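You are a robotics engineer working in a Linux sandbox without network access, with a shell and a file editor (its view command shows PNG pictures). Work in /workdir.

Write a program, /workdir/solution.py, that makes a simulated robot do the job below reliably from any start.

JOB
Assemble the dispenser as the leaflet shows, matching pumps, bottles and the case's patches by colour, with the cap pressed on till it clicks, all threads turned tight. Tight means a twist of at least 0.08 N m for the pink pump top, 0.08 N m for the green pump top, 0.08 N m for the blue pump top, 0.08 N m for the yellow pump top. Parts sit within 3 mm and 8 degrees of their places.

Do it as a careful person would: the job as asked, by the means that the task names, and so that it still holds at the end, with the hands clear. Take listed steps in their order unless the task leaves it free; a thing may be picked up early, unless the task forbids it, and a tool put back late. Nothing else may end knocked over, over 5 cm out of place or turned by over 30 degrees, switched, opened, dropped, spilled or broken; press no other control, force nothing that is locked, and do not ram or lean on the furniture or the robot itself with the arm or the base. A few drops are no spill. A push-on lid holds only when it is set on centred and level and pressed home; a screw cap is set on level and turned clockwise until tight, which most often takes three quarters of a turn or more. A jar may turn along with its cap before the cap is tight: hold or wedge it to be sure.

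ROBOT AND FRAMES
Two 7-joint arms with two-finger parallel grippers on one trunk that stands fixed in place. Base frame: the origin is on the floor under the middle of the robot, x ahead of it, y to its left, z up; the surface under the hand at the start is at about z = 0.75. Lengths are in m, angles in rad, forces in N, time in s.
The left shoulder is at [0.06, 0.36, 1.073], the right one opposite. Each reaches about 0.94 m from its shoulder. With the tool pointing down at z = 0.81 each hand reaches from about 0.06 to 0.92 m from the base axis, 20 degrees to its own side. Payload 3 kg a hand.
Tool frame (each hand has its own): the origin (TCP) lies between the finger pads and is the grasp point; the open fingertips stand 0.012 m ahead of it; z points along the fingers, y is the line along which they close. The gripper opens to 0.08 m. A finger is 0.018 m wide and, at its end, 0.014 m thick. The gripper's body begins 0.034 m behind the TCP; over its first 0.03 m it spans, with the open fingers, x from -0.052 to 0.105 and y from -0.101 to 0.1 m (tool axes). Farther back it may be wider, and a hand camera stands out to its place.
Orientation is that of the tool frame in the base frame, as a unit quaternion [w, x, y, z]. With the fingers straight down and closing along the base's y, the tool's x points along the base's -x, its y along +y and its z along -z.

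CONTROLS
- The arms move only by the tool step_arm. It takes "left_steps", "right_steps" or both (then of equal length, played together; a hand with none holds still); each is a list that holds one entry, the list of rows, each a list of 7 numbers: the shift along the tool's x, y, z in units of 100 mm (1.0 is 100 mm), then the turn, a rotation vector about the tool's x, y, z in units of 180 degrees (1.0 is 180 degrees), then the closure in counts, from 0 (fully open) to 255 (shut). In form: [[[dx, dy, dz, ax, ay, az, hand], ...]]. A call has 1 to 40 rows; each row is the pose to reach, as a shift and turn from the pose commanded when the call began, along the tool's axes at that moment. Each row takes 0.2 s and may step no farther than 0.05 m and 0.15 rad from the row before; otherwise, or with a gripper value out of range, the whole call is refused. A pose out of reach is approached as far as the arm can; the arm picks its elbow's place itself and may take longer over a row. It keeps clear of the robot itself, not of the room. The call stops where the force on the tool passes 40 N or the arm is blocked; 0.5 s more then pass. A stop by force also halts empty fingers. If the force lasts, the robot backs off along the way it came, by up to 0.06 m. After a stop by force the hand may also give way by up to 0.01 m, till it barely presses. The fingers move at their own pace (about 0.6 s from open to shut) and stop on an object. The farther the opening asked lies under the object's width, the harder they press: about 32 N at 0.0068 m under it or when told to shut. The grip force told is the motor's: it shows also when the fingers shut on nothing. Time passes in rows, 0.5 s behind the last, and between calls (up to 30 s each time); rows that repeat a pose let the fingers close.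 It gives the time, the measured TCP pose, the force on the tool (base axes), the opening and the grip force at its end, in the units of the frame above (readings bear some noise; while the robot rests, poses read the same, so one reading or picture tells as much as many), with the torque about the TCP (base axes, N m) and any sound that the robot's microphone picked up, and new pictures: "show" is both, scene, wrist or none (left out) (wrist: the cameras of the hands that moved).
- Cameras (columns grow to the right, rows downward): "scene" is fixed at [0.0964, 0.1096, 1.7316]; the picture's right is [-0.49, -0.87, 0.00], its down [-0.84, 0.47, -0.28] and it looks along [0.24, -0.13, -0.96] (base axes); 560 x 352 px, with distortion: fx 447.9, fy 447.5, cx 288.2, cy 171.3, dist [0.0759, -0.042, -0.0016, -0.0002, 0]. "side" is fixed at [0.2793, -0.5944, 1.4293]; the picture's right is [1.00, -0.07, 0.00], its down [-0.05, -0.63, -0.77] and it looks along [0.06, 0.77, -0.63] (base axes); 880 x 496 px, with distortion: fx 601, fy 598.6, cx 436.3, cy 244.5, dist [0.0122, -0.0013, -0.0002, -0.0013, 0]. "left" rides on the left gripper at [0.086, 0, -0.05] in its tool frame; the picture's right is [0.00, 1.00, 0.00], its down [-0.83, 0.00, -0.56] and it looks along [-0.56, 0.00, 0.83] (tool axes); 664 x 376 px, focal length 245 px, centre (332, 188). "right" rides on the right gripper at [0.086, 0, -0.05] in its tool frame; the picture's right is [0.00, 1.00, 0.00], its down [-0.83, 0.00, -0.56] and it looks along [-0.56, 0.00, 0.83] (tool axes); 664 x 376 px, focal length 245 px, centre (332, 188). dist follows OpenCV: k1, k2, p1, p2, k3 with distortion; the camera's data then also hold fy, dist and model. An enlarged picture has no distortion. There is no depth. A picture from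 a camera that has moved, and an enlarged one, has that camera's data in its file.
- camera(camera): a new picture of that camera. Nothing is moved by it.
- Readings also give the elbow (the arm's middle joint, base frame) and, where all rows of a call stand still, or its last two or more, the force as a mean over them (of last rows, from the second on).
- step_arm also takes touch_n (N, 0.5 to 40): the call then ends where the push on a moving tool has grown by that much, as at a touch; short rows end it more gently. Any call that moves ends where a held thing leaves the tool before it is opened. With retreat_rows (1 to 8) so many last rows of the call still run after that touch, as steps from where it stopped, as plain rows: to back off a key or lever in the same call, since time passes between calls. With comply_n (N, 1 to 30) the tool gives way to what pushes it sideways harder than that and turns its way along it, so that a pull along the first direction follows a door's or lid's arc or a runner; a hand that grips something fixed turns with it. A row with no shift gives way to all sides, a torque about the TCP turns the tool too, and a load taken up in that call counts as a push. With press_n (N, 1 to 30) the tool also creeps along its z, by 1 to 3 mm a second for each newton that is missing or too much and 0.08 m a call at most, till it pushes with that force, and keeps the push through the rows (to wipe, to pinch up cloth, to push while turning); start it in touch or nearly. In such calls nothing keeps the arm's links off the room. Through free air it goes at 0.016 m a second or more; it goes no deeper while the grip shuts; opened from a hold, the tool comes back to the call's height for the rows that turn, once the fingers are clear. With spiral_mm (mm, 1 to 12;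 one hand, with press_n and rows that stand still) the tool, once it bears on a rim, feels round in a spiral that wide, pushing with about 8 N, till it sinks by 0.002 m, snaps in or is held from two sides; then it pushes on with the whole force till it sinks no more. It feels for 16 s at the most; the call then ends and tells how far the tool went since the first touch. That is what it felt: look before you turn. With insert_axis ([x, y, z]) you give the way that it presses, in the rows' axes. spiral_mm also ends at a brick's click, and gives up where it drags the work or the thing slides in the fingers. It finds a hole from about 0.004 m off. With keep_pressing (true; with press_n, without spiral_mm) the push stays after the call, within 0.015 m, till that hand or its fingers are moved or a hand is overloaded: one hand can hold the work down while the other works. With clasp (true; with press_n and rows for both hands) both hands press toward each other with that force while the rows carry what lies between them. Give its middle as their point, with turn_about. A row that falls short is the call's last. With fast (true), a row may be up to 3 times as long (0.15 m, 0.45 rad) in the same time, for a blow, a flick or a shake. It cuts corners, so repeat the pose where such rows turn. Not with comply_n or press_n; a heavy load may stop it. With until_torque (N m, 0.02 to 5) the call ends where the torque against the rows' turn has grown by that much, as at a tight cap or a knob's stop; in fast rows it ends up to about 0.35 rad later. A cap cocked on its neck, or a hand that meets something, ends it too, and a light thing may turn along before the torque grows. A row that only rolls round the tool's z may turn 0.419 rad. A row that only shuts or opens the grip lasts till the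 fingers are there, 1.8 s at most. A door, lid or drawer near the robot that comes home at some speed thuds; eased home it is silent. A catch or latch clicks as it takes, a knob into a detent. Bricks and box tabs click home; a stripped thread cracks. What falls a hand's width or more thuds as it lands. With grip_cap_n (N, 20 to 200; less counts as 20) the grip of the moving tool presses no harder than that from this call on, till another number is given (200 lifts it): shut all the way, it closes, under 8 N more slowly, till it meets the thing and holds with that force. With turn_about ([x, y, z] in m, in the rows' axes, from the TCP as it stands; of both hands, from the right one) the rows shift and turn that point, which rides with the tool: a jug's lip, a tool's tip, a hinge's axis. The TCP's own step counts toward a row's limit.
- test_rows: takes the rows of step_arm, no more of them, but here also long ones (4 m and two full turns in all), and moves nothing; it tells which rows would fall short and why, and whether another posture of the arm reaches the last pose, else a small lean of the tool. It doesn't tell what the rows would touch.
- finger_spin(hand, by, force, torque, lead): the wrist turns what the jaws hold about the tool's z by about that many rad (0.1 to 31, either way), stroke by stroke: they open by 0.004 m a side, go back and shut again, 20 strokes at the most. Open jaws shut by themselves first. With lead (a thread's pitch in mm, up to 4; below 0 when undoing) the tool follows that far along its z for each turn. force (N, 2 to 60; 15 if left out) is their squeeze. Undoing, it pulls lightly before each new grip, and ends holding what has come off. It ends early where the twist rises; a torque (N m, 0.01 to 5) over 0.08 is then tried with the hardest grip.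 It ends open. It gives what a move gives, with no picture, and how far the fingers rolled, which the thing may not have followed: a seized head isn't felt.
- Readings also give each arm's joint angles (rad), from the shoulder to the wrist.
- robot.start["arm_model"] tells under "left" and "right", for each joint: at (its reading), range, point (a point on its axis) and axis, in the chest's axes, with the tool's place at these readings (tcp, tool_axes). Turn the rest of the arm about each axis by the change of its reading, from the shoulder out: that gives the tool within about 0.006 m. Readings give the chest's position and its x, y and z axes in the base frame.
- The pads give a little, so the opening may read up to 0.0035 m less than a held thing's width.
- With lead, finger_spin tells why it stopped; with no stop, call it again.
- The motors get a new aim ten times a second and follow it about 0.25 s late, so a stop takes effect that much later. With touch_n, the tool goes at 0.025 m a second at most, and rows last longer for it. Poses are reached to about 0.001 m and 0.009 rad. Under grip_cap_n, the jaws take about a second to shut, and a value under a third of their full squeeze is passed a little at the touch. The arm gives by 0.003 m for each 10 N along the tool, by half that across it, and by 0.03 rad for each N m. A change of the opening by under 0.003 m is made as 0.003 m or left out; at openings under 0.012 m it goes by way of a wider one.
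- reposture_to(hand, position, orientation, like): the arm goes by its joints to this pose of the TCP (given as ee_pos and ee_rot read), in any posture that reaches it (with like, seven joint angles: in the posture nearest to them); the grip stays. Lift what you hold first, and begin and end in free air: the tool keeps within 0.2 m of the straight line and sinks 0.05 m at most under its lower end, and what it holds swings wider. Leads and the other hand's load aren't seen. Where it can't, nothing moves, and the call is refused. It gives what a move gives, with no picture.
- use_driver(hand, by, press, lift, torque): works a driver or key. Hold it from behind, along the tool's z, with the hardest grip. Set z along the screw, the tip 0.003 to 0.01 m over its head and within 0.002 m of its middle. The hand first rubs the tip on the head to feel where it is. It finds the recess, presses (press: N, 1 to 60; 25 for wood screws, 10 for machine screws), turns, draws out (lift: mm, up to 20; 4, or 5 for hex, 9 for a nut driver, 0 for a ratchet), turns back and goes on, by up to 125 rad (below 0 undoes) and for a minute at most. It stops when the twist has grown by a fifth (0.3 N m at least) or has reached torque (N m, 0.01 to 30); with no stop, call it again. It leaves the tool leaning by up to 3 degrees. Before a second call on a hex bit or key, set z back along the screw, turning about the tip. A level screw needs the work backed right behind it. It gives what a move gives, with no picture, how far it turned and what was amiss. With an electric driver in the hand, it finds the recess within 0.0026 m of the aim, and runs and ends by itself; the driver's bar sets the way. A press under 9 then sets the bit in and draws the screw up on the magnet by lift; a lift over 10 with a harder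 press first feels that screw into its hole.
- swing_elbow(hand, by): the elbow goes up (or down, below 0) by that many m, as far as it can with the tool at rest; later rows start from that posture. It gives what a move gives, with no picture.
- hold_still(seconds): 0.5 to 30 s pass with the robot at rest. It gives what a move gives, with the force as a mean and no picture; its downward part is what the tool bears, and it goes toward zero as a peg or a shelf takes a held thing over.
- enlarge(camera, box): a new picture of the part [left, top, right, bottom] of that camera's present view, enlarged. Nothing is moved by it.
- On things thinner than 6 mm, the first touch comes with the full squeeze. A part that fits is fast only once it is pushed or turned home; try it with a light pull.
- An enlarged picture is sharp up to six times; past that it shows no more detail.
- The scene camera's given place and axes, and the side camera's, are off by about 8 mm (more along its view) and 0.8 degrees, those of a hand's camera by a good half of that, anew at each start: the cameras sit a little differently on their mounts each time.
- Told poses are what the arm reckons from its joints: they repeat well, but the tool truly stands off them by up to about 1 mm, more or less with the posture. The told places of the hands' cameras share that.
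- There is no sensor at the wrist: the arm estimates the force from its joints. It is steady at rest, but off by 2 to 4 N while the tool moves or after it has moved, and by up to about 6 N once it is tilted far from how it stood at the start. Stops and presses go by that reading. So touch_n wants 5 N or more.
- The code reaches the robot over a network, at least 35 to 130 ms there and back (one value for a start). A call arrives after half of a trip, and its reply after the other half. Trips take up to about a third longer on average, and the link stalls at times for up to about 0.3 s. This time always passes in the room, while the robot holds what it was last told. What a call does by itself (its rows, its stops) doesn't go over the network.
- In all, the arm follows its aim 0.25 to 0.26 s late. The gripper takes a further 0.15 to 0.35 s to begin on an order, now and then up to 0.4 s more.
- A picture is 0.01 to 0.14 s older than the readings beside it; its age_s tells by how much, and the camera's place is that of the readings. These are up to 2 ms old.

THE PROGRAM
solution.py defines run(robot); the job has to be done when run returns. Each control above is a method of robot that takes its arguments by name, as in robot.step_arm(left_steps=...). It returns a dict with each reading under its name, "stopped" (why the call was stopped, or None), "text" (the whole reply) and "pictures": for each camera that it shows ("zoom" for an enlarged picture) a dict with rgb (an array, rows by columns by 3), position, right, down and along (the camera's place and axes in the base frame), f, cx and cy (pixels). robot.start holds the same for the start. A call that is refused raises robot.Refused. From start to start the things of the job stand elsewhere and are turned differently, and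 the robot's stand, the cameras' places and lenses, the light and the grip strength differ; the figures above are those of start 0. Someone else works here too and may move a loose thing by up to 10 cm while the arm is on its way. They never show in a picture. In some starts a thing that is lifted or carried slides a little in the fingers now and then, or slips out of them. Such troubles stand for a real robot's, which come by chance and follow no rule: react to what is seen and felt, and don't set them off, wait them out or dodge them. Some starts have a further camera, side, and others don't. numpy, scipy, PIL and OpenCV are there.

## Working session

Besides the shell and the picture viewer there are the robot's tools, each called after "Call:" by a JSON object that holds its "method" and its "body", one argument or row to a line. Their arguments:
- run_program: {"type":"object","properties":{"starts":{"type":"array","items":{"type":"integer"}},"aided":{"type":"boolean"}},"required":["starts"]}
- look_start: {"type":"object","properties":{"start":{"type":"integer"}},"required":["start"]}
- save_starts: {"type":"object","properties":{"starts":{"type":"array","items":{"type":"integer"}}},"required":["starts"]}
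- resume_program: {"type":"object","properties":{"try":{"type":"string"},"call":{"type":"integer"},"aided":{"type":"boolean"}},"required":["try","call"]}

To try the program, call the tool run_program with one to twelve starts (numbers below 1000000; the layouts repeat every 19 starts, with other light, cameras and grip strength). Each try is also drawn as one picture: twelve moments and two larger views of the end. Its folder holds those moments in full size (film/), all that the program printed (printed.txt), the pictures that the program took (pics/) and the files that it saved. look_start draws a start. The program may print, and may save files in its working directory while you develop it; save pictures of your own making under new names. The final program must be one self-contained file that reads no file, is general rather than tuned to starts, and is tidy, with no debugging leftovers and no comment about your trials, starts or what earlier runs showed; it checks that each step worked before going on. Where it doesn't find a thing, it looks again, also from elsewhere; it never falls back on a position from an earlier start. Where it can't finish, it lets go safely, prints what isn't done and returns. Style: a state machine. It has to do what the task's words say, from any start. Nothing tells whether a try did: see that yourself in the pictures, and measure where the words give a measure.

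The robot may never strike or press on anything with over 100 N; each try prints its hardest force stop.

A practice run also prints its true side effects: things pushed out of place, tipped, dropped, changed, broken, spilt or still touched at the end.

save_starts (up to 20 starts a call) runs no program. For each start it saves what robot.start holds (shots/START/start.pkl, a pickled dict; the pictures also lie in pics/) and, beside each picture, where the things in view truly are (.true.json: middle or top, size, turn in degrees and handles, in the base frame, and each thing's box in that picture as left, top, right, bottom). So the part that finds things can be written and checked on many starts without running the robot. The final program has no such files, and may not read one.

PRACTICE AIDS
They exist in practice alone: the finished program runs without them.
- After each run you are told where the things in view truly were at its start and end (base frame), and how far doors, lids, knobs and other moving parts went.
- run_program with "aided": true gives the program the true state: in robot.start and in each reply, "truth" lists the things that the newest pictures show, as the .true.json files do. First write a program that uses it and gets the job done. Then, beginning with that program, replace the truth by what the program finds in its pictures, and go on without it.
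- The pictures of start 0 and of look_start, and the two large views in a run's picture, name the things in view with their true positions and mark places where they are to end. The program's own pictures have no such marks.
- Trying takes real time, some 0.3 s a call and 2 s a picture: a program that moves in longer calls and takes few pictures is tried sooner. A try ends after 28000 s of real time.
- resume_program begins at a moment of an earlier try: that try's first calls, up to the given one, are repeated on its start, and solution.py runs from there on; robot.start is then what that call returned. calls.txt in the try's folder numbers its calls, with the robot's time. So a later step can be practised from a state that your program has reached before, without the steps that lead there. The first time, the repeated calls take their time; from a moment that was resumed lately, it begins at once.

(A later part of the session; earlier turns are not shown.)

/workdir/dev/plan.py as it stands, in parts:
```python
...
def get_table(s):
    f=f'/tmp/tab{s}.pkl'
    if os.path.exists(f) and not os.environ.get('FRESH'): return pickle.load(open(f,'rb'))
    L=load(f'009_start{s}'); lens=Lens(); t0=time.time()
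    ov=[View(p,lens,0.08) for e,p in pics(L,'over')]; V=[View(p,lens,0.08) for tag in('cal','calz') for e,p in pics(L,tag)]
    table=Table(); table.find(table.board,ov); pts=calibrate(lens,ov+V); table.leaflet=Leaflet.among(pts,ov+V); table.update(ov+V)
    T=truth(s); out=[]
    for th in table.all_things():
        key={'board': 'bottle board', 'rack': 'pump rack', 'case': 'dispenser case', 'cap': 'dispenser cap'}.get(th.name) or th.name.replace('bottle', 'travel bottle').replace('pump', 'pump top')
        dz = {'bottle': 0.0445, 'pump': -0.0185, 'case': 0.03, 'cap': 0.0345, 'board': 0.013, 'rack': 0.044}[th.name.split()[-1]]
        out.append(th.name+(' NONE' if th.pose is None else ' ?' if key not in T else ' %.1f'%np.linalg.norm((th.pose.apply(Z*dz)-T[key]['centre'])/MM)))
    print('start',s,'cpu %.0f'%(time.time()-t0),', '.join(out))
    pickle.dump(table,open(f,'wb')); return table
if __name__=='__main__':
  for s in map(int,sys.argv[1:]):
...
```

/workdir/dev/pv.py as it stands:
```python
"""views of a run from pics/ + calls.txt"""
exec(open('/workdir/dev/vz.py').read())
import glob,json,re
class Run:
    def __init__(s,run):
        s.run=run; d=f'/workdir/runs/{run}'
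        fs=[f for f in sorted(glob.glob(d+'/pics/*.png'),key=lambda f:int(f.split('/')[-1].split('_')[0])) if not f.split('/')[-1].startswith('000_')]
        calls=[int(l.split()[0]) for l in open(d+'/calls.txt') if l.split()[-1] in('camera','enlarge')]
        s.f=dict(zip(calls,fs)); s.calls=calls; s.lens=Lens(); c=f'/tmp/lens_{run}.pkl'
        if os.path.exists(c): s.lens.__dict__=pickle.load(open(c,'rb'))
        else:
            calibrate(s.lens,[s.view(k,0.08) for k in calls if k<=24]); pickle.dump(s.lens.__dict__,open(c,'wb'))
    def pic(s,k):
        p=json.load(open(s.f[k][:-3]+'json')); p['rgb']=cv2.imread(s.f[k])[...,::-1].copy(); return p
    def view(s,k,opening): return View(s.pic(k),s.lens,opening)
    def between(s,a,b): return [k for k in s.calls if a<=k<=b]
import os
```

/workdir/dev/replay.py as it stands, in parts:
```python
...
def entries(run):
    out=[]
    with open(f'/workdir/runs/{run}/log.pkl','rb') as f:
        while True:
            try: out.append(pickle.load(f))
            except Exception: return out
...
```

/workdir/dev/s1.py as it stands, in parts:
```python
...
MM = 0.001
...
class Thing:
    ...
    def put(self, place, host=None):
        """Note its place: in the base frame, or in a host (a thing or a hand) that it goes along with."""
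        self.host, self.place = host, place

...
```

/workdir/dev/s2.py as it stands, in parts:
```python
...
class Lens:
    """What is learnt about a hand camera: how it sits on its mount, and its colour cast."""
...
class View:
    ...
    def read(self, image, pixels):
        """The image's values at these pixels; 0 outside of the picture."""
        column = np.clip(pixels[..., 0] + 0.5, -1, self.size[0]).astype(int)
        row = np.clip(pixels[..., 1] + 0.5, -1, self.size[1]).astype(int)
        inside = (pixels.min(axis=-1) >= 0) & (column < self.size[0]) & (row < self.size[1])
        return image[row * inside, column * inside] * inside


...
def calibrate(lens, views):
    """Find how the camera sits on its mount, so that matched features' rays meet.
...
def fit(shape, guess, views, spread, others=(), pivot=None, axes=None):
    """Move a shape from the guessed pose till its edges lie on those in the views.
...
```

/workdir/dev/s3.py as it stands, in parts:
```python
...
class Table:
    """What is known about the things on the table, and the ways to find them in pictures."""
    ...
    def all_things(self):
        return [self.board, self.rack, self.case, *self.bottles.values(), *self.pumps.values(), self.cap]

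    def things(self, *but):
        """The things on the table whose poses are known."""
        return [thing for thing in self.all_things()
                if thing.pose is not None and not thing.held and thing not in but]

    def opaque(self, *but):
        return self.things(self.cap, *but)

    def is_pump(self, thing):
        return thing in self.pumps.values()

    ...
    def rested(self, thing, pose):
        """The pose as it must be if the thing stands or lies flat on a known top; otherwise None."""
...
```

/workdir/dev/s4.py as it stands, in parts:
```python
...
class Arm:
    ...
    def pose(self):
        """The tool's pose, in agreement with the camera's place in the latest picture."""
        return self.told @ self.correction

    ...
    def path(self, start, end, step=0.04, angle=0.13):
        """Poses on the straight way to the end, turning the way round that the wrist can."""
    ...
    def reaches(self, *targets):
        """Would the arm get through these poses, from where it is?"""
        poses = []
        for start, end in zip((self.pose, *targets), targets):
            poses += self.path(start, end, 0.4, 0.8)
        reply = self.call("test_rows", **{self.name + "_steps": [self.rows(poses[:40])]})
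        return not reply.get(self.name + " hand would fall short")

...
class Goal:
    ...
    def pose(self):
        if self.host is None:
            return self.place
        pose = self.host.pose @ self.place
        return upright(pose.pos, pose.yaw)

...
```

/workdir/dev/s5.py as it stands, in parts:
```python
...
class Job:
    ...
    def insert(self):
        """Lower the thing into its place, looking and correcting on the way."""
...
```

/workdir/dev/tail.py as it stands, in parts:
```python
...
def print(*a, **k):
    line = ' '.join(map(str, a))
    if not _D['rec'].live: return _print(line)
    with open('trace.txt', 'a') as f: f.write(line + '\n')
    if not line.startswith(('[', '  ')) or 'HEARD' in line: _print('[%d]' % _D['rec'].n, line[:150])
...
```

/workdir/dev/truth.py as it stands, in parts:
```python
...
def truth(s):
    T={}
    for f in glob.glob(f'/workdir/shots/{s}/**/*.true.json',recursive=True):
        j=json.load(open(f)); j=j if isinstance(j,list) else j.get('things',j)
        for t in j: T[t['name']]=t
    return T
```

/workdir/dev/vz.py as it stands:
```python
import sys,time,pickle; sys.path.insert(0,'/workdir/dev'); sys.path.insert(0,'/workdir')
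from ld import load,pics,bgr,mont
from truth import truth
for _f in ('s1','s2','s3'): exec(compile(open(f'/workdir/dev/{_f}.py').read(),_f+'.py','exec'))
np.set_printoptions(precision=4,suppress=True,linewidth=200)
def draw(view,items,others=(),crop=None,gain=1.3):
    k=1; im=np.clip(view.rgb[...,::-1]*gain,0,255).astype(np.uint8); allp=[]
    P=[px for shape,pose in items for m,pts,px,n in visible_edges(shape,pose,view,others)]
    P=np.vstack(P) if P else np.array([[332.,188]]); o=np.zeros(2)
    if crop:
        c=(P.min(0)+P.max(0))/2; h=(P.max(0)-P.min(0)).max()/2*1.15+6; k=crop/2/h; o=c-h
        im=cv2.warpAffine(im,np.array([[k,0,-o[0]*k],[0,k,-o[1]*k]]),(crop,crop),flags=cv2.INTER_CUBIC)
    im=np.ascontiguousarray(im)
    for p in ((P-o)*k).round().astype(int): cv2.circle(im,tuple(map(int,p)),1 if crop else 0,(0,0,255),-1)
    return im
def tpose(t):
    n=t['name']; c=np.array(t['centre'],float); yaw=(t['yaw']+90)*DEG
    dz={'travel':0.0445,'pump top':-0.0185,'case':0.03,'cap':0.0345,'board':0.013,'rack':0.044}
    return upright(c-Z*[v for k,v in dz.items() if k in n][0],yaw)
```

```bash
cd /workdir; awk '/^\[13[0-9] /{p=1} /^\[25[0-9] /{p=0} p' runs/017_start50/trace.txt | grep -v "^     [a-z]" | cut -c1-170 | head -90
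```

```text
[132 t=257 r=524] carry: move the blue pump
    goal [0.5104 0.1736 0.844 ] yaw -155 lean 0 w 0.0187
    load q 0.74 0.76 in hand [-0.2 -0.3 14.6] [ 0.5019 -0.0218  0.9198] y-11 t0.4 ERR [-2.1 -1.7  2.3] yaw 0 tilt 1
[137 t=268 r=540] insert: move the blue pump
    load q 0.82 0.87 in hand [-0.1 -0.3 14.5] [0.5093 0.1725 0.9287] y175 t0.4 ERR [ 0.2 -0.4  2.2] yaw 0 tilt 0
    measure blue bottle q 0.87 moved [-1.1  0.5  0. ] [0.5094 0.1741 0.762 ] y-3 t0.0 ERR [-1.6 -0.9  0.5] yaw 3 tilt 0
    settle miss [ 0.4 -0.4  0.4]
    feel False left [-0.5  0.7  0.3] [2.0, -1.6, 1.0]
    load q 0.8 0.87 in hand [-0.2 -0.3 14.5] [0.5092 0.1747 0.874 ] y178 t0.1 ERR [ 0.1 -0.3  2.5] yaw -0 tilt 1
    measure blue bottle q 0.88 moved [-0.4 -0.3  0. ] [0.509  0.1737 0.762 ] y-5 t0.0 ERR [-2.  -1.3  0.5] yaw 1 tilt 0
    settle miss [-0.2 -0.  -0.3]
    feel True left [ 0.5  0.8 12.9] [1.4, -0.4, -1.6]
    feel True left [0.1 0.2 6.7] [2.0, 0.6, 0.0]
    load q 0.42 0.45 in hand [-0.1 -0.7 14.6] [0.5081 0.1742 0.9277] y176 t0.7 ERR [-1.1  0.4  2.2] yaw 0 tilt 1
    measure blue bottle q 0.18 moved [ 0.  -0.4  0. ] [0.509  0.1733 0.762 ] y-5 t0.0 ERR [  0.   -0.7 -81.5] yaw 1 tilt 1
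Setback (move the blue pump): the blue bottle is not where it was
[149 t=283 r=573] recover: move the blue pump
[150 t=287 r=581] survey: move the blue pump
[165 t=304 r=648] decide: move the blue pump
Setback (move the blue pump): the blue bottle is not to be seen
[165 t=304 r=648] recover: move the blue pump
[166 t=326 r=677] survey: move the blue pump
[178 t=340 r=731] decide: move the blue pump
[178 t=340 r=731] put_back: move the blue pump
[178 t=340 r=731] carry: move the blue pump
    goal [ 0.5017 -0.022   0.8411] yaw 19 lean 1 w 0.0187
    load q 0.41 0.43 in hand [-0.1 -0.7 14.6] [0.4559 0.4949 1.1664] y-115 t6.4 ERR [-2.1 -0.2  3.1] yaw 0 tilt 5
[182 t=366 r=766] insert: move the blue pump
    load q 0.35 0.38 in hand [-0.1 -0.8 14.6] [ 0.501  -0.0218  0.925 ] y-11 t0.4 ERR [-0.8 -2.9  2.5] yaw 0 tilt 2
    settle miss [ 0.3 -0.  -0. ]
    feel True left [ 0.4 -0.3 52.1] [2.1, -0.2, 0.0]
    feel True left [ 0.6 -0.6 52. ] [1.7, -1.0, 1.3]
Setback (move the blue pump): the blue pump was stopped on its way down
[186 t=370 r=773] recover: move the blue pump
[187 t=373 r=778] survey: move the blue pump
[205 t=390 r=834] decide: move the blue pump
[205 t=390 r=834] put_back: move the blue pump
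[205 t=390 r=834] carry: move the blue pump
    goal [ 0.5017 -0.022   0.8411] yaw 19 lean 1 w 0.0187
    load q 0.42 0.45 in hand [-0.1 -0.7 14.6] [0.4506 0.4147 1.1649] y-115 t1.2 ERR [-2.5 -0.9  2.4] yaw 1 tilt 3
[209 t=410 r=867] insert: move the blue pump
    load q 0.32 0.35 in hand [-0.1 -0.7 14.6] [ 0.5002 -0.0219  0.9248] y-11 t0.6 ERR [-0.7 -3.1  2.3] yaw 0 tilt 2
    settle miss [-0.1  0.4  0. ]
    feel True left [ 0.5  0.1 52.3] [0.4, 0.4, 0.1]
    feel True left [ 0.6 -0.1 52.3] [0.0, 0.4, -0.7]
Setback (move the blue pump): the blue pump was stopped on its way down
[213 t=413 r=875] recover: move the blue pump
[214 t=416 r=881] survey: move the blue pump
[229 t=432 r=932] decide: move the blue pump
[229 t=432 r=932] let_go: move the blue pump
    feel True left [ 0.1  0.1 19.5] [0.1, 0.3, 1.0]
    feel True left [ 0.4  0.2 19.4] [-0.1, -0.8, 1.1]
[234 t=454 r=966] recover: move the blue pump
[236 t=458 r=970] survey: move the blue pump
```

```bash
cd /workdir; sed -n 3,36p runs/017_start50/trace.txt | cut -c1-150 | grep -v "measure board"; grep -A2 "approach: move the .* pump" runs/017_start50/trace.txt | grep "measure" | cut -c1-150;  grep -A3 "approach: move the .* pump" runs/017_start50/trace.txt | grep "measure" | cut -c1-150
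```

```text
     board [0.4797 0.2587 0.75  ] y-6 t0.0 ERR [-0.3 -1.3  0. ] yaw -0 tilt 0
     rack [ 0.4883 -0.1033  0.75  ] y-11 t0.0 ERR [-0.7 -4.3  0. ] yaw 0 tilt 0
     case [0.5449 0.0757 0.75  ] y-0 t0.0 ERR [-0.1 -2.3  0. ] yaw -0 tilt 0
     yellow bottle [0.522  0.2809 0.762 ] y-7 t0.0 ERR [-1.  -1.1  0.5] yaw -1 tilt 0
     blue bottle [0.5104 0.1736 0.762 ] y-6 t0.0 ERR [-0.6 -1.4  0.5] yaw 0 tilt 0
     pink bottle [0.5164 0.227  0.762 ] y-7 t0.0 ERR [-0.6 -2.   0.5] yaw -1 tilt 0
     green bottle [0.5822 0.3689 0.7614] y63 t90.0 ERR [ 0.5 -1.5 -0.6] yaw -0 tilt 90
     yellow pump [ 0.4833 -0.1288  0.838 ] y-11 t0.0 ERR [ 0.3 -2.8  0.5] yaw 0 tilt 0
     blue pump [ 0.5031 -0.0222  0.838 ] y-11 t0.0 ERR [ 0.1 -2.2  0.5] yaw 0 tilt 0
     pink pump [ 0.493  -0.0756  0.838 ] y-11 t0.0 ERR [-0.  -2.6  0.5] yaw 0 tilt 0
     green pump [ 0.473  -0.1822  0.838 ] y-11 t0.0 ERR [ 0.  -3.2  0.5] yaw 0 tilt 0
     cap [0.4292 0.3626 0.7593] y56 t14.5 ERR [-0.7 -1.6 -0.3] yaw -0 tilt 14
[21 t=25 r=168] decide: look over the table
[22 t=25 r=193] approach: move the green bottle
    grasp [-0.0032  0.      0.045 ] yaw 63 lean 0 w 0.023
    measure green bottle q 0.88 moved [ 0.5 -0.2  0. ] [0.5827 0.3687 0.7614] y63 t90.0 ERR [ 0.8 -1.6 -0.6] yaw 0 tilt 90
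    measure green bottle q 0.86 moved [-0.2 -0.3  0. ] [0.5826 0.3684 0.7614] y63 t90.0 ERR [ 0.5 -1.9 -0.6] yaw 0 tilt 90
[29 t=66 r=209] grip: move the green bottle
    feel False left [ 0.4 -0.1  0.4] [1.8, -0.8, 0.3]
[32 t=70 r=214] carry: move the green bottle
    goal [0.4752 0.4587 0.7614] yaw -0 lean 0 w 0.0227
    load q 0.8 0.88 in hand [45.  -1.1  2.8] [0.5837 0.3676 0.7819] y64 t90.6 ERR [ 0.2 -1.4  0.4] yaw 1 tilt 90
[36 t=78 r=229] insert: move the green bottle
    load q 0.74 0.78 in hand [45.1 -1.   2.7] [0.4751 0.4591 0.7815] y-0 t90.1 ERR [-0.4 -0.9  0.4] yaw 1 tilt 90
    settle miss [-0.1  0.3  0.1]
    feel True left [ 0.4 -0.4  4.6] [1.0, -1.9, -1.7]
[39 t=81 r=236] release: move the green bottle
[41 t=85 r=239] check: move the green bottle
    measure green bottle q 0.92 moved [-0.  -0.7  0. ] [0.4752 0.458  0.7614] y-0 t90.0 ERR [-0.3 -2.2 -0.6] yaw -0 tilt 90
[42 t=85 r=240] decide: move the green bottle
[43 t=85 r=241] approach: move the green bottle
    measure yellow pump q 0.82 moved [-0.8  1.2  0.8] [ 0.4825 -0.1276  0.8388] y-11 t2.4 ERR [-1.1 -2.1  1.3] yaw 0 tilt 0
    measure blue pump q 0.85 moved [-0.6  0.7  1.9] [ 0.5025 -0.0215  0.8399] y-11 t0.1 ERR [-0.5 -1.5  2.4] yaw 0 tilt 0
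    measure pink pump q 0.87 moved [-0.8  0.8  2.1] [ 0.4921 -0.0747  0.8401] y-11 t0.1 ERR [-0.9 -1.7  2.6] yaw 0 tilt 0
    measure green pump q 0.75 moved [-0.6  0.6  1.6] [ 0.4724 -0.1809  0.8396] y-11 t0.2 ERR [-0.7 -1.9  2.1] yaw 0 tilt 0
    measure yellow pump q 0.82 moved [-0.8  1.2  0.8] [ 0.4825 -0.1276  0.8388] y-11 t2.4 ERR [-1.1 -2.1  1.3] yaw 0 tilt 0
    measure yellow pump q 0.80 moved [-0.5 -0.4  1.3] [ 0.482  -0.128   0.8401] y-11 t1.4 ERR [-1.3 -2.3  2.6] yaw 0 tilt 0
    measure blue pump q 0.85 moved [-0.6  0.7  1.9] [ 0.5025 -0.0215  0.8399] y-11 t0.1 ERR [-0.5 -1.5  2.4] yaw 0 tilt 0
    measure blue pump q 0.86 moved [-0.8 -0.5  1.2] [ 0.5017 -0.022   0.8411] y-11 t0.4 ERR [-1.2 -1.9  3.6] yaw 0 tilt 0
    measure pink pump q 0.87 moved [-0.8  0.8  2.1] [ 0.4921 -0.0747  0.8401] y-11 t0.1 ERR [-0.9 -1.7  2.6] yaw 0 tilt 0
    measure pink pump q 0.87 moved [-0.9 -0.   1.3] [ 0.4912 -0.0747  0.8415] y-11 t0.4 ERR [-1.7 -1.7  4. ] yaw 0 tilt 0
    measure green pump q 0.75 moved [-0.6  0.6  1.6] [ 0.4724 -0.1809  0.8396] y-11 t0.2 ERR [-0.7 -1.9  2.1] yaw 0 tilt 0
    measure green pump q 0.83 moved [-0.8 -0.4  1.3] [ 0.4716 -0.1813  0.8409] y-11 t0.3 ERR [-1.3 -2.3  3.4] yaw 0 tilt 0
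```

```bash
cd /workdir; awk '/^\[29[0-9] /{p=1} /^\[33[0-9] /{p=0} p' runs/017_start42/trace.txt | grep -v "^     [a-z]" | cut -c1-190 | head -40; grep "spin" runs/017_start*/trace.txt | cut -c1-170
```

```text
[298 t=535 r=994] release: move the green pump
[300 t=538 r=998] check: move the green pump
    measure green pump q 0.58 moved [ 0.4 -1.   0.4] [0.3415 0.204  0.8444] y-167 t0.5 ERR [-0.7 -0.  -0.1] yaw 0 tilt 0
[301 t=538 r=999] decide: move the green pump
[301 t=538 r=999] approach: screw the green pump tight
    grasp [0.    0.    0.096] yaw 42 lean 0 w 0.019
    measure green bottle q 0.98 moved [ 0.6 -0.5  0. ] [0.3417 0.2045 0.762 ] y14 t0.0 ERR [0.7 0.5 0.5] yaw 2 tilt 0
    measure green bottle q 0.95 moved [-0.2 -0.3  0. ] [0.3415 0.2041 0.762 ] y13 t0.0 ERR [0.5 0.1 0.5] yaw 1 tilt 0
[306 t=545 r=1009] screw: screw the green pump tight
    feel False left [ 0.1  0.3 -0.1] [0.4, -0.2, 1.4]
    spin None 9.076 9 [0.3423 0.1966 0.8592]
Setback (screw the green pump tight): the pump has not come tight
[309 t=610 r=1107] recover: screw the green pump tight
[311 t=613 r=1111] survey: screw the green pump tight
[329 t=630 r=1140] decide: screw the green pump tight
[329 t=630 r=1140] approach: screw the green pump tight
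    grasp [0.    0.    0.096] yaw 41 lean 0 w 0.019
    measure green bottle q 0.94 moved [ 2.4  2.7 -0.8] [0.3436 0.2072 0.7612] y11 t2.7 ERR [ 1.1  0.8 -0.3] yaw 0 tilt 0
    measure green bottle q 0.88 moved [ 0.5  0.5 -1.9] [0.3441 0.2077 0.7593] y9 t2.3 ERR [ 1.8  1.4 -2.2] yaw -2 tilt 0
runs/017_start42/trace.txt:    spin the twist at the wrist rose to the torque asked for 9.861 5 [0.3532 0.151  0.8549]
runs/017_start42/trace.txt:    spin the twist at the wrist rose to the torque asked for 9.39 5 [0.3756 0.0449 0.8547]
runs/017_start42/trace.txt:    spin the twist at the wrist rose to the torque asked for 9.652 5 [0.3638 0.0988 0.8535]
runs/017_start42/trace.txt:    spin None 9.076 9 [0.3423 0.1966 0.8592]
runs/017_start42/trace.txt:    spin the twist at the wrist rose to the torque asked for 0.646 2 [0.3405 0.2038 0.8548]
runs/017_start43/trace.txt:    spin the twist at the wrist rose to the torque asked for 9.634 5 [0.3963 0.2952 0.8536]
runs/017_start43/trace.txt:    spin the twist at the wrist rose to the torque asked for 9.477 5 [0.3768 0.1876 0.8556]
runs/017_start43/trace.txt:    spin the twist at the wrist rose to the torque asked for 9.303 5 [0.3861 0.2402 0.8553]
runs/017_start43/trace.txt:    spin the twist at the wrist rose to the torque asked for 9.774 5 [0.4065 0.346  0.8553]
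runs/017_start44/trace.txt:    spin the twist at the wrist rose to the torque asked for 9.547 5 [0.7193 0.2077 0.8554]
runs/017_start44/trace.txt:    spin the twist at the wrist rose to the torque asked for 9.495 5 [0.7266 0.0999 0.8556]
runs/017_start44/trace.txt:    spin the twist at the wrist rose to the torque asked for 9.39 5 [0.7201 0.1015 0.8539]
runs/017_start50/trace.txt:    spin the twist at the wrist rose to the torque asked for 9.669 5 [0.522  0.2818 0.8571]
runs/017_start50/trace.txt:    spin the twist at the wrist rose to the torque asked for 10.036 5 [0.5135 0.1763 0.8564]
runs/017_start50/trace.txt:    spin the twist at the wrist rose to the torque asked for 9.547 5 [0.524  0.2831 0.8578]
runs/017_start50/trace.txt:    spin the twist at the wrist rose to the torque asked for 9.372 5 [0.5282 0.3375 0.8571]
```

```bash
cd /workdir; export OMP_NUM_THREADS=1 OPENBLAS_NUM_THREADS=1; cat > t3.py <<'E'
import sys; sys.path.insert(0,'dev')
from replay import *
np.set_printoptions(precision=2,suppress=True,linewidth=200)
for run in ('017_start42','017_start43'):
    L=entries(run)
    for i,(n,k,e) in enumerate(L):
        if n=='finger_spin':
            for j in (i-1,i): x=L[j][2]; print(run[-2:],j,'t%.0f'%x['time_s'],np.array(x['left_joint angles']),x['left_ee_pos'],np.array(x['left_wrist_force']),np.array(x['left_elbow']))
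L=entries('017_start42'); print(L[309][2]['text'][:900])
E
python3 t3.py
```

```text
42 128 t192 [ 1.16 -0.09 -0.58  2.85 -0.15  0.37  0.67] [0.3518, 0.1511, 0.8582] [-0.1  0.1  0.3] [0.12 0.34 1.39]
42 129 t232 [ 1.26 -0.08 -0.68  2.85 -0.12  0.37 -1.94] [0.3531, 0.1515, 0.8553] [ 0.2 -0.4  1.8] [0.12 0.34 1.39]
42 186 t308 [ 0.8   0.12 -0.01  2.58 -0.01  0.45  1.27] [0.3757, 0.0458, 0.8583] [0.9 0.2 1.9] [0.14 0.28 1.38]
42 187 t346 [ 0.41  0.14  0.35  2.58 -0.13  0.45 -1.03] [0.3753, 0.0452, 0.855] [-0.1  0.7 -0.2] [0.16 0.29 1.38]
42 244 t422 [-0.01  0.03  0.71  2.73 -0.05  0.39  1.21] [0.3647, 0.0996, 0.8582] [0.3 0.  1.6] [0.13 0.31 1.39]
42 245 t460 [ 0.13  0.04  0.57  2.73 -0.1   0.38 -1.11] [0.3637, 0.0988, 0.8536] [ 1.2 -0.3  1.1] [0.14 0.31 1.39]
42 308 t548 [-1.82  0.26  2.17  2.94 -0.57  0.41  1.64] [0.3416, 0.2044, 0.8581] [ 0.4 -0.2  1.4] [0.12 0.41 1.39]
42 309 t610 [-1.46  0.55  1.73  2.87 -1.04  0.64  0.24] [0.3423, 0.1966, 0.8594] [ 0.5 -0.5  0.4] [0.16 0.5  1.35]
42 336 t645 [-1.72  0.28  2.04  2.93 -0.76  0.43  1.73] [0.341, 0.2043, 0.8551] [0.1 0.1 0.9] [0.12 0.42 1.39]
42 337 t660 [-1.69  0.3   2.01  2.93 -0.8   0.44  1.82] [0.3403, 0.2034, 0.8552] [ 0.8 -0.7  0.8] [0.13 0.43 1.39]
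43 98 t155 [ 0.2  -0.12 -0.01  2.91 -0.01  0.35  1.33] [0.3965, 0.2945, 0.8579] [ 0.  -0.1  3.3] [0.1  0.35 1.4 ]
43 99 t195 [ 0.74 -0.12 -0.6   2.91 -0.2   0.33 -1.18] [0.3965, 0.2942, 0.8538] [1.6 1.4 2.1] [0.11 0.37 1.39]
43 154 t270 [ 0.4  -0.07  0.11  2.85  0.02  0.36  1.09] [0.3776, 0.1863, 0.8582] [0.3 2.6 2.2] [0.11 0.33 1.39]
43 155 t308 [ 0.45 -0.07  0.05  2.85  0.02  0.35 -1.3 ] [0.3768, 0.187, 0.8556] [1.1 0.1 1.8] [0.11 0.33 1.39]
43 210 t386 [-0.81 -0.3   1.34  2.85  0.71  0.46  0.45] [0.3869, 0.2399, 0.8581] [ 1.6 -0.9  4.6] [0.07 0.25 1.38]
43 211 t424 [ 0.01 -0.1   0.38  2.89  0.11  0.35 -1.58] [0.3864, 0.2395, 0.8552] [1.9 1.8 2. ] [0.1  0.33 1.39]
43 264 t495 [-0.93 -0.2   1.1   2.88  0.48  0.4   0.55] [0.4067, 0.3458, 0.8586] [ 2.1 -0.7  3. ] [0.1  0.29 1.39]
43 265 t534 [-0.12 -0.1   0.18  2.9   0.08  0.34 -1.8 ] [0.4063, 0.3452, 0.8551] [-0.2  1.7  2.2] [0.11 0.35 1.4 ]
time_s: 609.7
left_ee_pos: [0.3423, 0.1966, 0.8594]
left_ee_rot: [-0.001, 0.476, 0.879, 0.001]
left_wrist_force: [0.5, -0.5, 0.4]
left_mean force: [0.53, -0.34, 1.18]
left_ft_torque: [-0.09, 0.17, 0.06]
left_grip_width: 0.0311
left_gripper_force: 0.1
left_joint angles: [-1.457, 0.545, 1.728, 2.873, -1.037, 0.642, 0.239]
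left_elbow: [0.1578, 0.5031, 1.35]
right_ee_pos: [0.3598, -0.3598, 1.42]
right_ee_rot: [0.0, 0.001, 1.0, 0.0]
right_wrist_force: [1.9, 0.7, -0.2]
right_mean force: [2.14, 0.6, -0.41]
right_ft_torque: [-0.01, 0.24, 0.02]
right_grip_width: 0.08
right_gripper_force: 0.1
right_joint angles: [0.054, -0.559, -0.028, 1.676, -0.017, 2.025, 0.023]
right_elbow: [-0.037, -0.3682, 1.3852]
chest position: [0.0, -0.0, 1.0729]
chest axes: [[1.0, 0.0, 0.0], [0.0, 1.0, 0.0], [0.0, 0.0, 1.0]]
fingers rolled: 9.076
strokes: 9
```

```bash
cd /workdir; sed -n 3,18p runs/017_start44/trace.txt | cut -c1-150 | grep -v "measure board"; awk '/^\[18[0-9] /{p=1} /^\[199 /{p=0} p' runs/017_start44/trace.txt | grep -v "^     [a-z]" | cut -c1-150 | tail -17;  awk '/^\[41[0-9] /{p=1} /^\[52[3-9] /{p=0} p' runs/017_start44/trace.txt | grep -v "^     [a-z]" | grep -v "settle\|survey\|decide" | cut -c1-150 | head -60
```

```text
     board [0.6822 0.1759 0.75  ] y5 t0.0 ERR [ 1.2 -0.1  0. ] yaw 0 tilt 0
     rack [ 0.7165 -0.1901  0.75  ] y-5 t0.0 ERR [ 3.5 -1.1  0. ] yaw 1 tilt 0
     case [0.7309 0.0011 0.75  ] y-26 t0.0 ERR [0.9 1.1 0. ] yaw 0 tilt 0
     yellow bottle [0.7182 0.2063 0.762 ] y94 t0.0 ERR [-0.8  0.3  0.5] yaw -1 tilt 0
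     blue bottle [0.7283 0.0995 0.762 ] y94 t0.0 ERR [0.3 0.5 0.5] yaw -1 tilt 0
     pink bottle [0.7234 0.1529 0.762 ] y95 t0.0 ERR [ 0.4 -0.1  0.5] yaw -0 tilt 0
     green bottle [0.6709 0.3109 0.7614] y93 t90.0 ERR [ 0.3 -0.7 -0.6] yaw 34 tilt 90
     yellow pump [ 0.7133 -0.2158  0.838 ] y-5 t0.0 ERR [3.3 0.2 0.5] yaw 1 tilt 0
     blue pump [ 0.7228 -0.108   0.838 ] y-5 t0.0 ERR [1.8 1.  0.5] yaw 1 tilt 0
     pink pump [ 0.7177 -0.1618  0.838 ] y-5 t0.0 ERR [1.7 0.2 0.5] yaw 1 tilt 0
     green pump [ 0.7083 -0.2698  0.838 ] y-5 t0.0 ERR [3.3 0.2 0.5] yaw 1 tilt 0
     cap [0.6609 0.1381 0.762 ] y25 t0.0 ERR [0.9 0.1 0.5] yaw 1 tilt 0
[21 t=23 r=176] decide: look over the table
[184 t=347 r=693] carry: move the pink pump
    goal [0.7234 0.1529 0.844 ] yaw 66 lean 30 w 0.0189
    load q 0.82 0.84 in hand [ 9.4 -0.2 15.5] [ 0.7168 -0.1625  0.9197] y-5 t0.3 ERR [ 1.9 -0.5  0.2] yaw 1 tilt 0
[188 t=354 r=707] insert: move the pink pump
    load q 0.88 0.9 in hand [ 9.7 -0.3 15.5] [0.722  0.1527 0.9275] y96 t0.7 ERR [ 0.   0.5 -1. ] yaw 1 tilt 0
    measure pink bottle q 0.96 moved [-1.4 -1.2  0. ] [0.722  0.1518 0.762 ] y93 t0.0 ERR [ 0.  -0.2  0.5] yaw -1 tilt 0
    settle miss [ 0.3 -0.1  0.3]
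    feel False left [-0.   0.7 -0.7] [-1.0, -0.4, 1.3]
    load q 0.84 0.9 in hand [ 9.6 -0.3 15.4] [0.7222 0.1528 0.8736] y94 t0.2 ERR [ 0.2  0.8 -0.9] yaw 1 tilt 0
    measure pink bottle q 0.97 moved [-0.4 -0.2  0. ] [0.7217 0.1515 0.762 ] y90 t0.0 ERR [-0.3 -0.5  0.5] yaw -4 tilt 0
    settle miss [-0.2 -0.4  0.1]
    feel True left [ 0.3  0.1 10.4] [-1.0, -1.6, 1.2]
    feel True left [ 0.5 -0.1  9.1] [-1.9, -0.2, 0.2]
    load q 0.36 0.4 in hand [ 9.8  0.5 15.4] [0.7201 0.1521 0.928 ] y91 t1.3 ERR [-0.2  1.3 -0.5] yaw 0 tilt 1
    measure pink bottle q 0.18 moved [ 3.9 -6.2  0. ] [0.7256 0.1453 0.762 ] y89 t0.0 ERR [  5.6  -6.7 -84.5] yaw -5 tilt 1
Setback (move the pink pump): the pink bottle is not where it was
[198 t=367 r=732] recover: move the pink pump
    not reachable row 6, 7, 8, 9, 10, 11, 12, 13 (row 6: the arm is stretched; short by 0.022 m and 0.209 rad; another posture of the arm reaches the 
    not reachable row 7, 8, 9, 10, 11, 12, 13 (row 7: the arm is stretched; short by 0.075 m and 0.681 rad; another posture of the arm reaches the las
[423 t=751 r=1461] approach: move the green pump
    grasp [0.     0.     0.0173] yaw 115 lean 45 w 0.019
    measure green pump q 0.92 moved [-1.8  0.8  0. ] [ 0.7042 -0.2716  0.838 ] y-5 t0.0 ERR [-0.8 -1.6  0.5] yaw 1 tilt 0
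    measure green pump q 0.90 moved [-0.1 -0.2  0. ] [ 0.7041 -0.2718  0.838 ] y-5 t0.0 ERR [-0.9 -1.8  0.5] yaw 1 tilt 0
[428 t=763 r=1468] grip: move the green pump
    feel False left [ 0.  -0.1 -0.2] [1.0, 0.2, 1.4]
[431 t=767 r=1471] carry: move the green pump
    goal [0.7102 0.2586 0.844 ] yaw 212 lean 45 w 0.0186
    load q 0.0 0.0 in hand [-12.8  -0.   12.5] [ 0.7041 -0.2715  0.9198] y-5 t0.0 ERR [ 0.1 -1.5  0.3] yaw -0 tilt 0
[435 t=774 r=1484] insert: move the green pump
    load q 0.65 0.0 in hand [-12.8   0.1  12.5] [0.7093 0.2574 0.9277] y92 t0.3 ERR [ 0.4 -0.6  0.2] yaw -0 tilt 0
    measure green bottle q 0.95 moved [1.1 0.2 0. ] [0.7113 0.2588 0.762 ] y-88 t0.0 ERR [ 0.3 -1.2  0.5] yaw 0 tilt 0
    feel False left [0.6 0.4 0.3] [-0.5, 1.3, 1.9]
    load q 0.0 0.0 in hand [-12.8  -0.   12.5] [0.7117 0.2593 0.874 ] y93 t0.7 ERR [-0.5 -0.9 -0.5] yaw 0 tilt 1
    measure green bottle q 0.08 moved [0. 0. 0.] [0.7113 0.2588 0.762 ] y-88 t0.0 ERR [ 0.3 -1.2  0.5] yaw 0 tilt 0
Setback (move the green pump): the green bottle is not where it was
[442 t=781 r=1500] recover: move the green pump
Setback (move the green pump): row 1 steps farther than a row can; nothing moved
[445 t=787 r=1509] recover: move the green pump
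Setback (move the green pump): row 1 steps farther than a row can; nothing moved
[451 t=791 r=1519] recover: move the green pump
[458 t=800 r=1537] put_back: move the green pump
[458 t=800 r=1537] carry: move the green pump
    goal [ 0.7041 -0.2718  0.838 ] yaw 115 lean 45 w 0.0186
    load q 0.0 0.0 in hand [-12.8  -0.   12.5] [ 0.6218 -0.1801  1.1657] y-104 t35.8 ERR [ 0.3 -2.2 -0.3] yaw 6 tilt 36
[462 t=809 r=1549] insert: move the green pump
    load q 0.0 0.0 in hand [-12.8  -0.   12.5] [ 0.7033 -0.2733  0.9219] y-5 t0.4 ERR [ 0.2 -1.2 -0.6] yaw -0 tilt 0
    feel False left [-0.1  0.7  0. ] [0.5, 0.4, 0.1]
    load q 0.0 0.0 in hand [-12.8  -0.   12.5] [ 0.7041 -0.2711  0.8682] y-5 t0.3 ERR [ 0.2 -1.1 -0.3] yaw -0 tilt 0
    feel True left [0.4 0.3 4.4] [1.8, 1.1, 1.3]
[468 t=817 r=1560] release: move the green pump
[470 t=820 r=1564] check: move the green pump
    measure green pump q 0.89 moved [-0.6  0.2  0. ] [ 0.7035 -0.2716  0.838 ] y-5 t0.0 ERR [-0.5 -1.6  0.5] yaw -0 tilt 0
[471 t=820 r=1565] change_arms: move the green pump
    not reachable row 10, 11, 12, 13, 14, 15 (row 10: the arm is stretched; short by 0.057 m and 0.541 rad; another posture of the arm reaches the las
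[476 t=830 r=1574] approach: move the green pump
    grasp [0.     0.     0.0173] yaw -200 lean 45 w 0.019
    measure green pump q 0.95 moved [3.1 1.2 0. ] [ 0.7066 -0.2704  0.838 ] y-5 t0.0 ERR [ 2.6 -0.4  0.5] yaw -0 tilt 0
    measure green pump q 0.95 moved [-0.2  0.   0. ] [ 0.7064 -0.2704  0.838 ] y-5 t0.0 ERR [ 2.4 -0.4  0.5] yaw -0 tilt 0
[482 t=842 r=1584] grip: move the green pump
    feel False left [-0.  -0.2  0.5] [-2.3, 0.8, 0.6]
[485 t=846 r=1586] carry: move the green pump
    goal [0.7107 0.2588 0.844 ] yaw -109 lean 45 w 0.0186
    load q 0.83 0.72 in hand [-12.7  -0.2  12.3] [ 0.7068 -0.2708  0.9195] y-5 t0.1 ERR [2.8 0.2 0. ] yaw -0 tilt 0
[489 t=853 r=1595] insert: move the green pump
    load q 0.84 0.0 in hand [-12.7  -0.1  12.3] [0.7102 0.2588 0.9278] y87 t0.1 ERR [ 0.1  1.8 -0.7] yaw -0 tilt 0
    measure green bottle q 0.85 moved [1.3 3.1 0. ] [0.712  0.2619 0.762 ] y-87 t0.0 ERR [1.  1.9 0.5] yaw 1 tilt 0
    feel False left [-0.1  0.4 -0.9] [-0.4, -0.7, 2.6]
    load q 0.0 0.0 in hand [-12.6  -0.1  12.5] [0.7119 0.2624 0.8731] y94 t0.4 ERR [ 0.8  2.4 -0.4] yaw 0 tilt 0
    measure green bottle q 0.08 moved [0. 0. 0.] [0.712  0.2619 0.762 ] y-87 t0.0 ERR [1.  1.9 0.5] yaw 1 tilt 0
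Setback (move the green pump): the green bottle is not where it was
[494 t=859 r=1603] recover: move the green pump
[514 t=881 r=1655] carry: move the green pump
    goal [0.7115 0.2606 0.8413] yaw -102 lean 45 w 0.0186
    load q 0.78 0.76 in hand [-12.7   0.   12.4] [0.6876 0.4363 1.1686] y100 t53.0 ERR [-0.7  0.6 -0.5] yaw 6 tilt 53
[518 t=892 r=1665] insert: move the green pump
    load q 0.84 0.0 in hand [-12.6  -0.1  12.5] [0.712  0.2611 0.926 ] y93 t0.4 ERR [ 0.1  2.2 -0.5] yaw 0 tilt 0
    measure green bottle q 0.93 moved [0.6 0.9 2.7] [0.7116 0.2617 0.762 ] y-88 t0.0 ERR [0.6 1.7 0.5] yaw -0 tilt 0
```

```bash
cd /workdir; export OMP_NUM_THREADS=1 OPENBLAS_NUM_THREADS=1; cat > t4.py <<'E'
import sys; A=sys.argv[1:]
exec(open('/workdir/dev/pv.py').read())
KEY={'board': 'bottle board', 'rack': 'pump rack', 'case': 'dispenser case', 'cap': 'dispenser cap'}
def key(th): return KEY.get(th.name) or th.name.replace('bottle', 'travel bottle').replace('pump', 'pump top')
def survey_views(run):
    R=Run.__new__(Run); R.run=run; d=f'/workdir/runs/{run}'
    fs=[f for f in sorted(glob.glob(d+'/pics/*.png'),key=lambda f:int(f.split('/')[-1].split('_')[0])) if not f.split('/')[-1].startswith('000_')]
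    L=[l.split() for l in open(d+'/calls.txt')]
    calls=[int(l[0]) for l in L if l[-1] in('camera','enlarge')]; end=min(int(l[0]) for l in L if l[-1]=='test_rows')
    R.f=dict(zip(calls,fs)); R.lens=Lens()
    return R,[R.view(k,0.08) for k in calls if k<end]
def true_table(run):
    T=truth(int(run.split('start')[1])%19); table=Table()
    for th in table.all_things():
        t=T.get(key(th))
        if t and t['centre'][2]>0.762 and not t.get('tilt',0)>5:
            p=tpose(t); r=table.rested(th,p); th.put(r or p)
    return table
if __name__=='__main__':
  for run in A:
    R,V=survey_views(run); pts=calibrate(R.lens,V); table=true_table(run); out=[]
    for th in table.things(table.cap):
        yaw=0 if table.is_pump(th) else 1
        p,q=fit(th.shape,th.pose,V,(3,3,3,0,0,yaw),table.opaque(th))
        out.append('%s %.1f'%(th.name[0]+th.name.split()[-1][:2],(p.pos[2]-th.pose.pos[2])/MM))
    z=pts[:,2]; h=lambda z0:'%.1f(%d)'%(np.median(z[abs(z-z0)<0.005]-z0)/MM,(abs(z-z0)<0.005).sum())
    print(run,'lens',(R.lens.error.pos/MM).round(1),'feat table',h(0.75),'board',h(0.762),'rack',h(0.838),'|',' '.join(out),flush=True)
E
(python3 t4.py 017_start50 017_start42 017_start43 017_start44 014_start0 > o1.txt 2>&1 &); python3 t4.py 015_start21 015_start23 015_start37 014_start1 014_start7 2>&1 | grep -v Warn; sleep 8; cat o1.txt; for r in 017_start50 017_start42 017_start43 017_start44; do echo $r $(grep "load q" runs/$r/trace.txt | grep -v "q 0.[0-4]" | sed 's/.*ERR \[\([^]]*\)\].*/\1/' | awk '{x+=$1;y+=$2;z+=$3;n++}END{print x/n,y/n,z/n}'); done
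```

```text
015_start21 lens [ 3.2 -3.5 -2.5] feat table 1.6(29) board -1.6(36) rack -0.6(57) | rra 0.8 cca -0.2 ybo -0.7 bbo -0.8 pbo -0.4 ypu 0.4 bpu 0.5 ppu 0.4 gpu 0.4
015_start23 lens [-0.8  3.9 -2.9] feat table 0.0(100) board -0.4(85) rack 3.4(56) | cca -0.5 ybo -1.5 bbo -1.6 pbo -0.8 ypu 0.1 bpu -0.1 ppu -0.2 gpu -0.1
015_start37 lens [-1.2  1.4  3.6] feat table 2.1(58) board -0.9(41) rack -0.4(53) | bbo -0.4 rra 1.9 cca 0.7 ybo -0.3 pbo 0.4 gbo -0.4 ypu 1.8 bpu 1.6 ppu 2.0 gpu 2.2
014_start1 lens [-1.4 -1.2 -2.3] feat table 0.9(207) board 0.5(91) rack -0.2(85) | bbo -0.8 rra 2.1 cca 0.4 ybo -0.5 bbo -0.0 pbo 0.4 ypu 2.1 bpu 2.0 ppu 2.0 gpu 2.4
014_start7 lens [-2.1  1.5  8.2] feat table 0.5(100) board -0.5(78) rack -0.4(163) | bbo -2.7 rra 0.1 cca -0.9 ybo -2.6 bbo -2.4 pbo -1.2 gbo -2.3 ypu 0.2 bpu -0.2 ppu -0.0 gpu 0.6
017_start50 lens [-4.9 -5.1  0.1] feat table 1.6(141) board -1.4(82) rack -0.6(45) | bbo 0.3 rra 2.3 cca 1.3 ybo 0.7 bbo 0.2 pbo 1.3 ypu 3.0 bpu 2.4 ppu 2.4 gpu 2.2
017_start42 lens [ 3.2  0.4 -1.5] feat table 1.4(38) board -1.0(92) rack 2.6(48) | cca -0.1 ybo -0.9 bbo -0.8 pbo -0.5 ypu 0.6 bpu 0.5 ppu 0.5 gpu 0.9
017_start43 lens [-2.  -1.5 10.8] feat table 1.3(146) board -1.4(75) rack 3.7(86) | bbo -1.5 rra 0.4 cca -0.6 ybo -1.2 bbo -1.3 pbo -0.3 ypu 1.0 bpu 0.2 ppu -0.4 gpu -0.3
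017_start44 lens [-1.3  0.   5.6] feat table 1.1(57) board 0.6(27) rack 1.1(122) | bbo -2.0 rra 1.1 cca -0.8 ybo -2.1 bbo -1.8 pbo -1.3 ypu 0.7 bpu 0.0 ppu 0.4 gpu 1.0
014_start0 lens [-2.5  1.1 -5.3] feat table 1.2(80) board 0.1(86) rack -0.6(121) | rra 1.5 cca 0.6 ybo -0.6 bbo 0.1 pbo 0.3 gbo -0.6 ypu 1.9 bpu 1.5 ppu 1.5 gpu 1.3
017_start50 -0.635484 -1.11935 1.75161
017_start42 0.155882 0.320588 -0.5
017_start43 0.0548387 -0.83871 -0.26129
017_start44 0.451163 0.383721 -0.869767
```

```bash
cd /workdir; export OMP_NUM_THREADS=1 OPENBLAS_NUM_THREADS=1; cat > t3.py <<'E'
import sys; sys.path.insert(0,'dev')
from replay import *
np.set_printoptions(precision=2,suppress=True,linewidth=200)
for run in sys.argv[1:]:
    L=entries(run); Q=np.array([e['left_joint angles']+e['left_elbow'] for n,k,e in L if n=='step_arm' and not isinstance(e,str)])
    print(run,'min',Q.min(0),'max',Q.max(0),'q3>1.2: %.2f'%np.mean(abs(Q[:,2])>1.2))
    print('   q3',' '.join('%.1f'%q for q in Q[::8,2]))
E
python3 t3.py 017_start42 017_start43 017_start50 017_start44; for r in 017_start42 017_start43 017_start44 017_start50; do grep -B3 "release: move the .* pump" runs/$r/trace.txt | grep "feel" | sed 's/.*left \[\([^]]*\)\].*/\1/' | awk '{printf "%s ",$3}'; echo; done
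```

```text
017_start42 min [-1.98 -0.71 -0.63  1.45 -1.29  0.1  -3.   -0.09  0.11  1.16] max [1.22 1.24 2.7  3.   0.84 1.68 2.09 0.31 0.64 1.4 ] q3>1.2: 0.18
   q3 0.1 0.5 0.6 0.5 0.2 0.1 -0.4 -0.3 -0.1 -0.4 -0.5 -0.3 -0.1 0.2 -0.0 -0.0 0.4 0.4 0.4 0.3 0.3 0.8 1.0 0.7 1.0 2.1 2.0 2.3 2.2 1.8 1.0 1.6 0.8
017_start43 min [-1.24 -0.86 -0.69  1.48 -0.75  0.13 -2.8  -0.14  0.19  1.26] max [1.02 0.73 2.07 2.99 0.98 1.67 2.03 0.28 0.51 1.4 ] q3>1.2: 0.04
   q3 0.0 -0.3 0.0 -0.1 -0.7 0.1 -0.1 -0.1 -0.5 -0.1 -0.1 -0.4 -0.5 0.5 0.7 0.8 0.9 0.9 0.6 0.8 0.9 0.9 1.0 0.7 1.2 0.6 0.9 0.8
017_start50 min [-2.3  -1.47 -0.4   1.25 -2.57  0.09 -3.13 -0.25  0.05  1.16] max [0.85 1.11 2.51 2.91 1.1  2.05 1.64 0.35 0.65 1.4 ] q3>1.2: 0.12
   q3 -0.0 -0.1 -0.1 -0.0 0.1 0.2 0.0 -0.1 -0.1 0.2 0.4 0.4 0.4 0.7 0.9 0.9 0.9 -0.4 0.4 -0.2 0.1 0.1 0.5 0.5 0.6 0.8 1.0 0.9 0.6 0.4 0.6 -0.0 0.9 0.1 0.5 0.4 0.6 0.6 0.6 0.8 0.9 0.8 1.8 0.8 0.9 1.6 2.2 0.9 1.0 1.2 1.0 1.0 1.1 2.5
017_start44 min [-0.56 -1.58 -2.32  0.45 -2.22  0.23 -3.43 -0.08  0.09  1.06] max [2.86 1.41 0.59 2.42 1.19 2.3  1.89 0.39 0.62 1.4 ] q3>1.2: 0.30
   q3 0.1 0.1 -0.3 -0.3 0.6 0.6 -0.8 -0.1 -0.4 0.0 -0.1 -0.1 -0.2 0.2 -0.1 0.1 -0.5 -0.5 -1.1 -0.9 -0.8 -2.0 -2.2 -2.3 -2.0 -2.0 -2.0 -1.8 -1.9 -1.8 -1.9 -0.5 -0.5 -0.5 -0.5 -0.5 -0.2 -0.8 -1.0 -1.9 -0.6 0.1 -1.2 -0.9 -1.7 -1.4 -1.6 -0.8
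3.8 10. 3.8 4.1 3.7 
4.4 3.8 4.3 4.1 
10.6 4.6 3.8 4.4 4. 
12.4 5.9 
```

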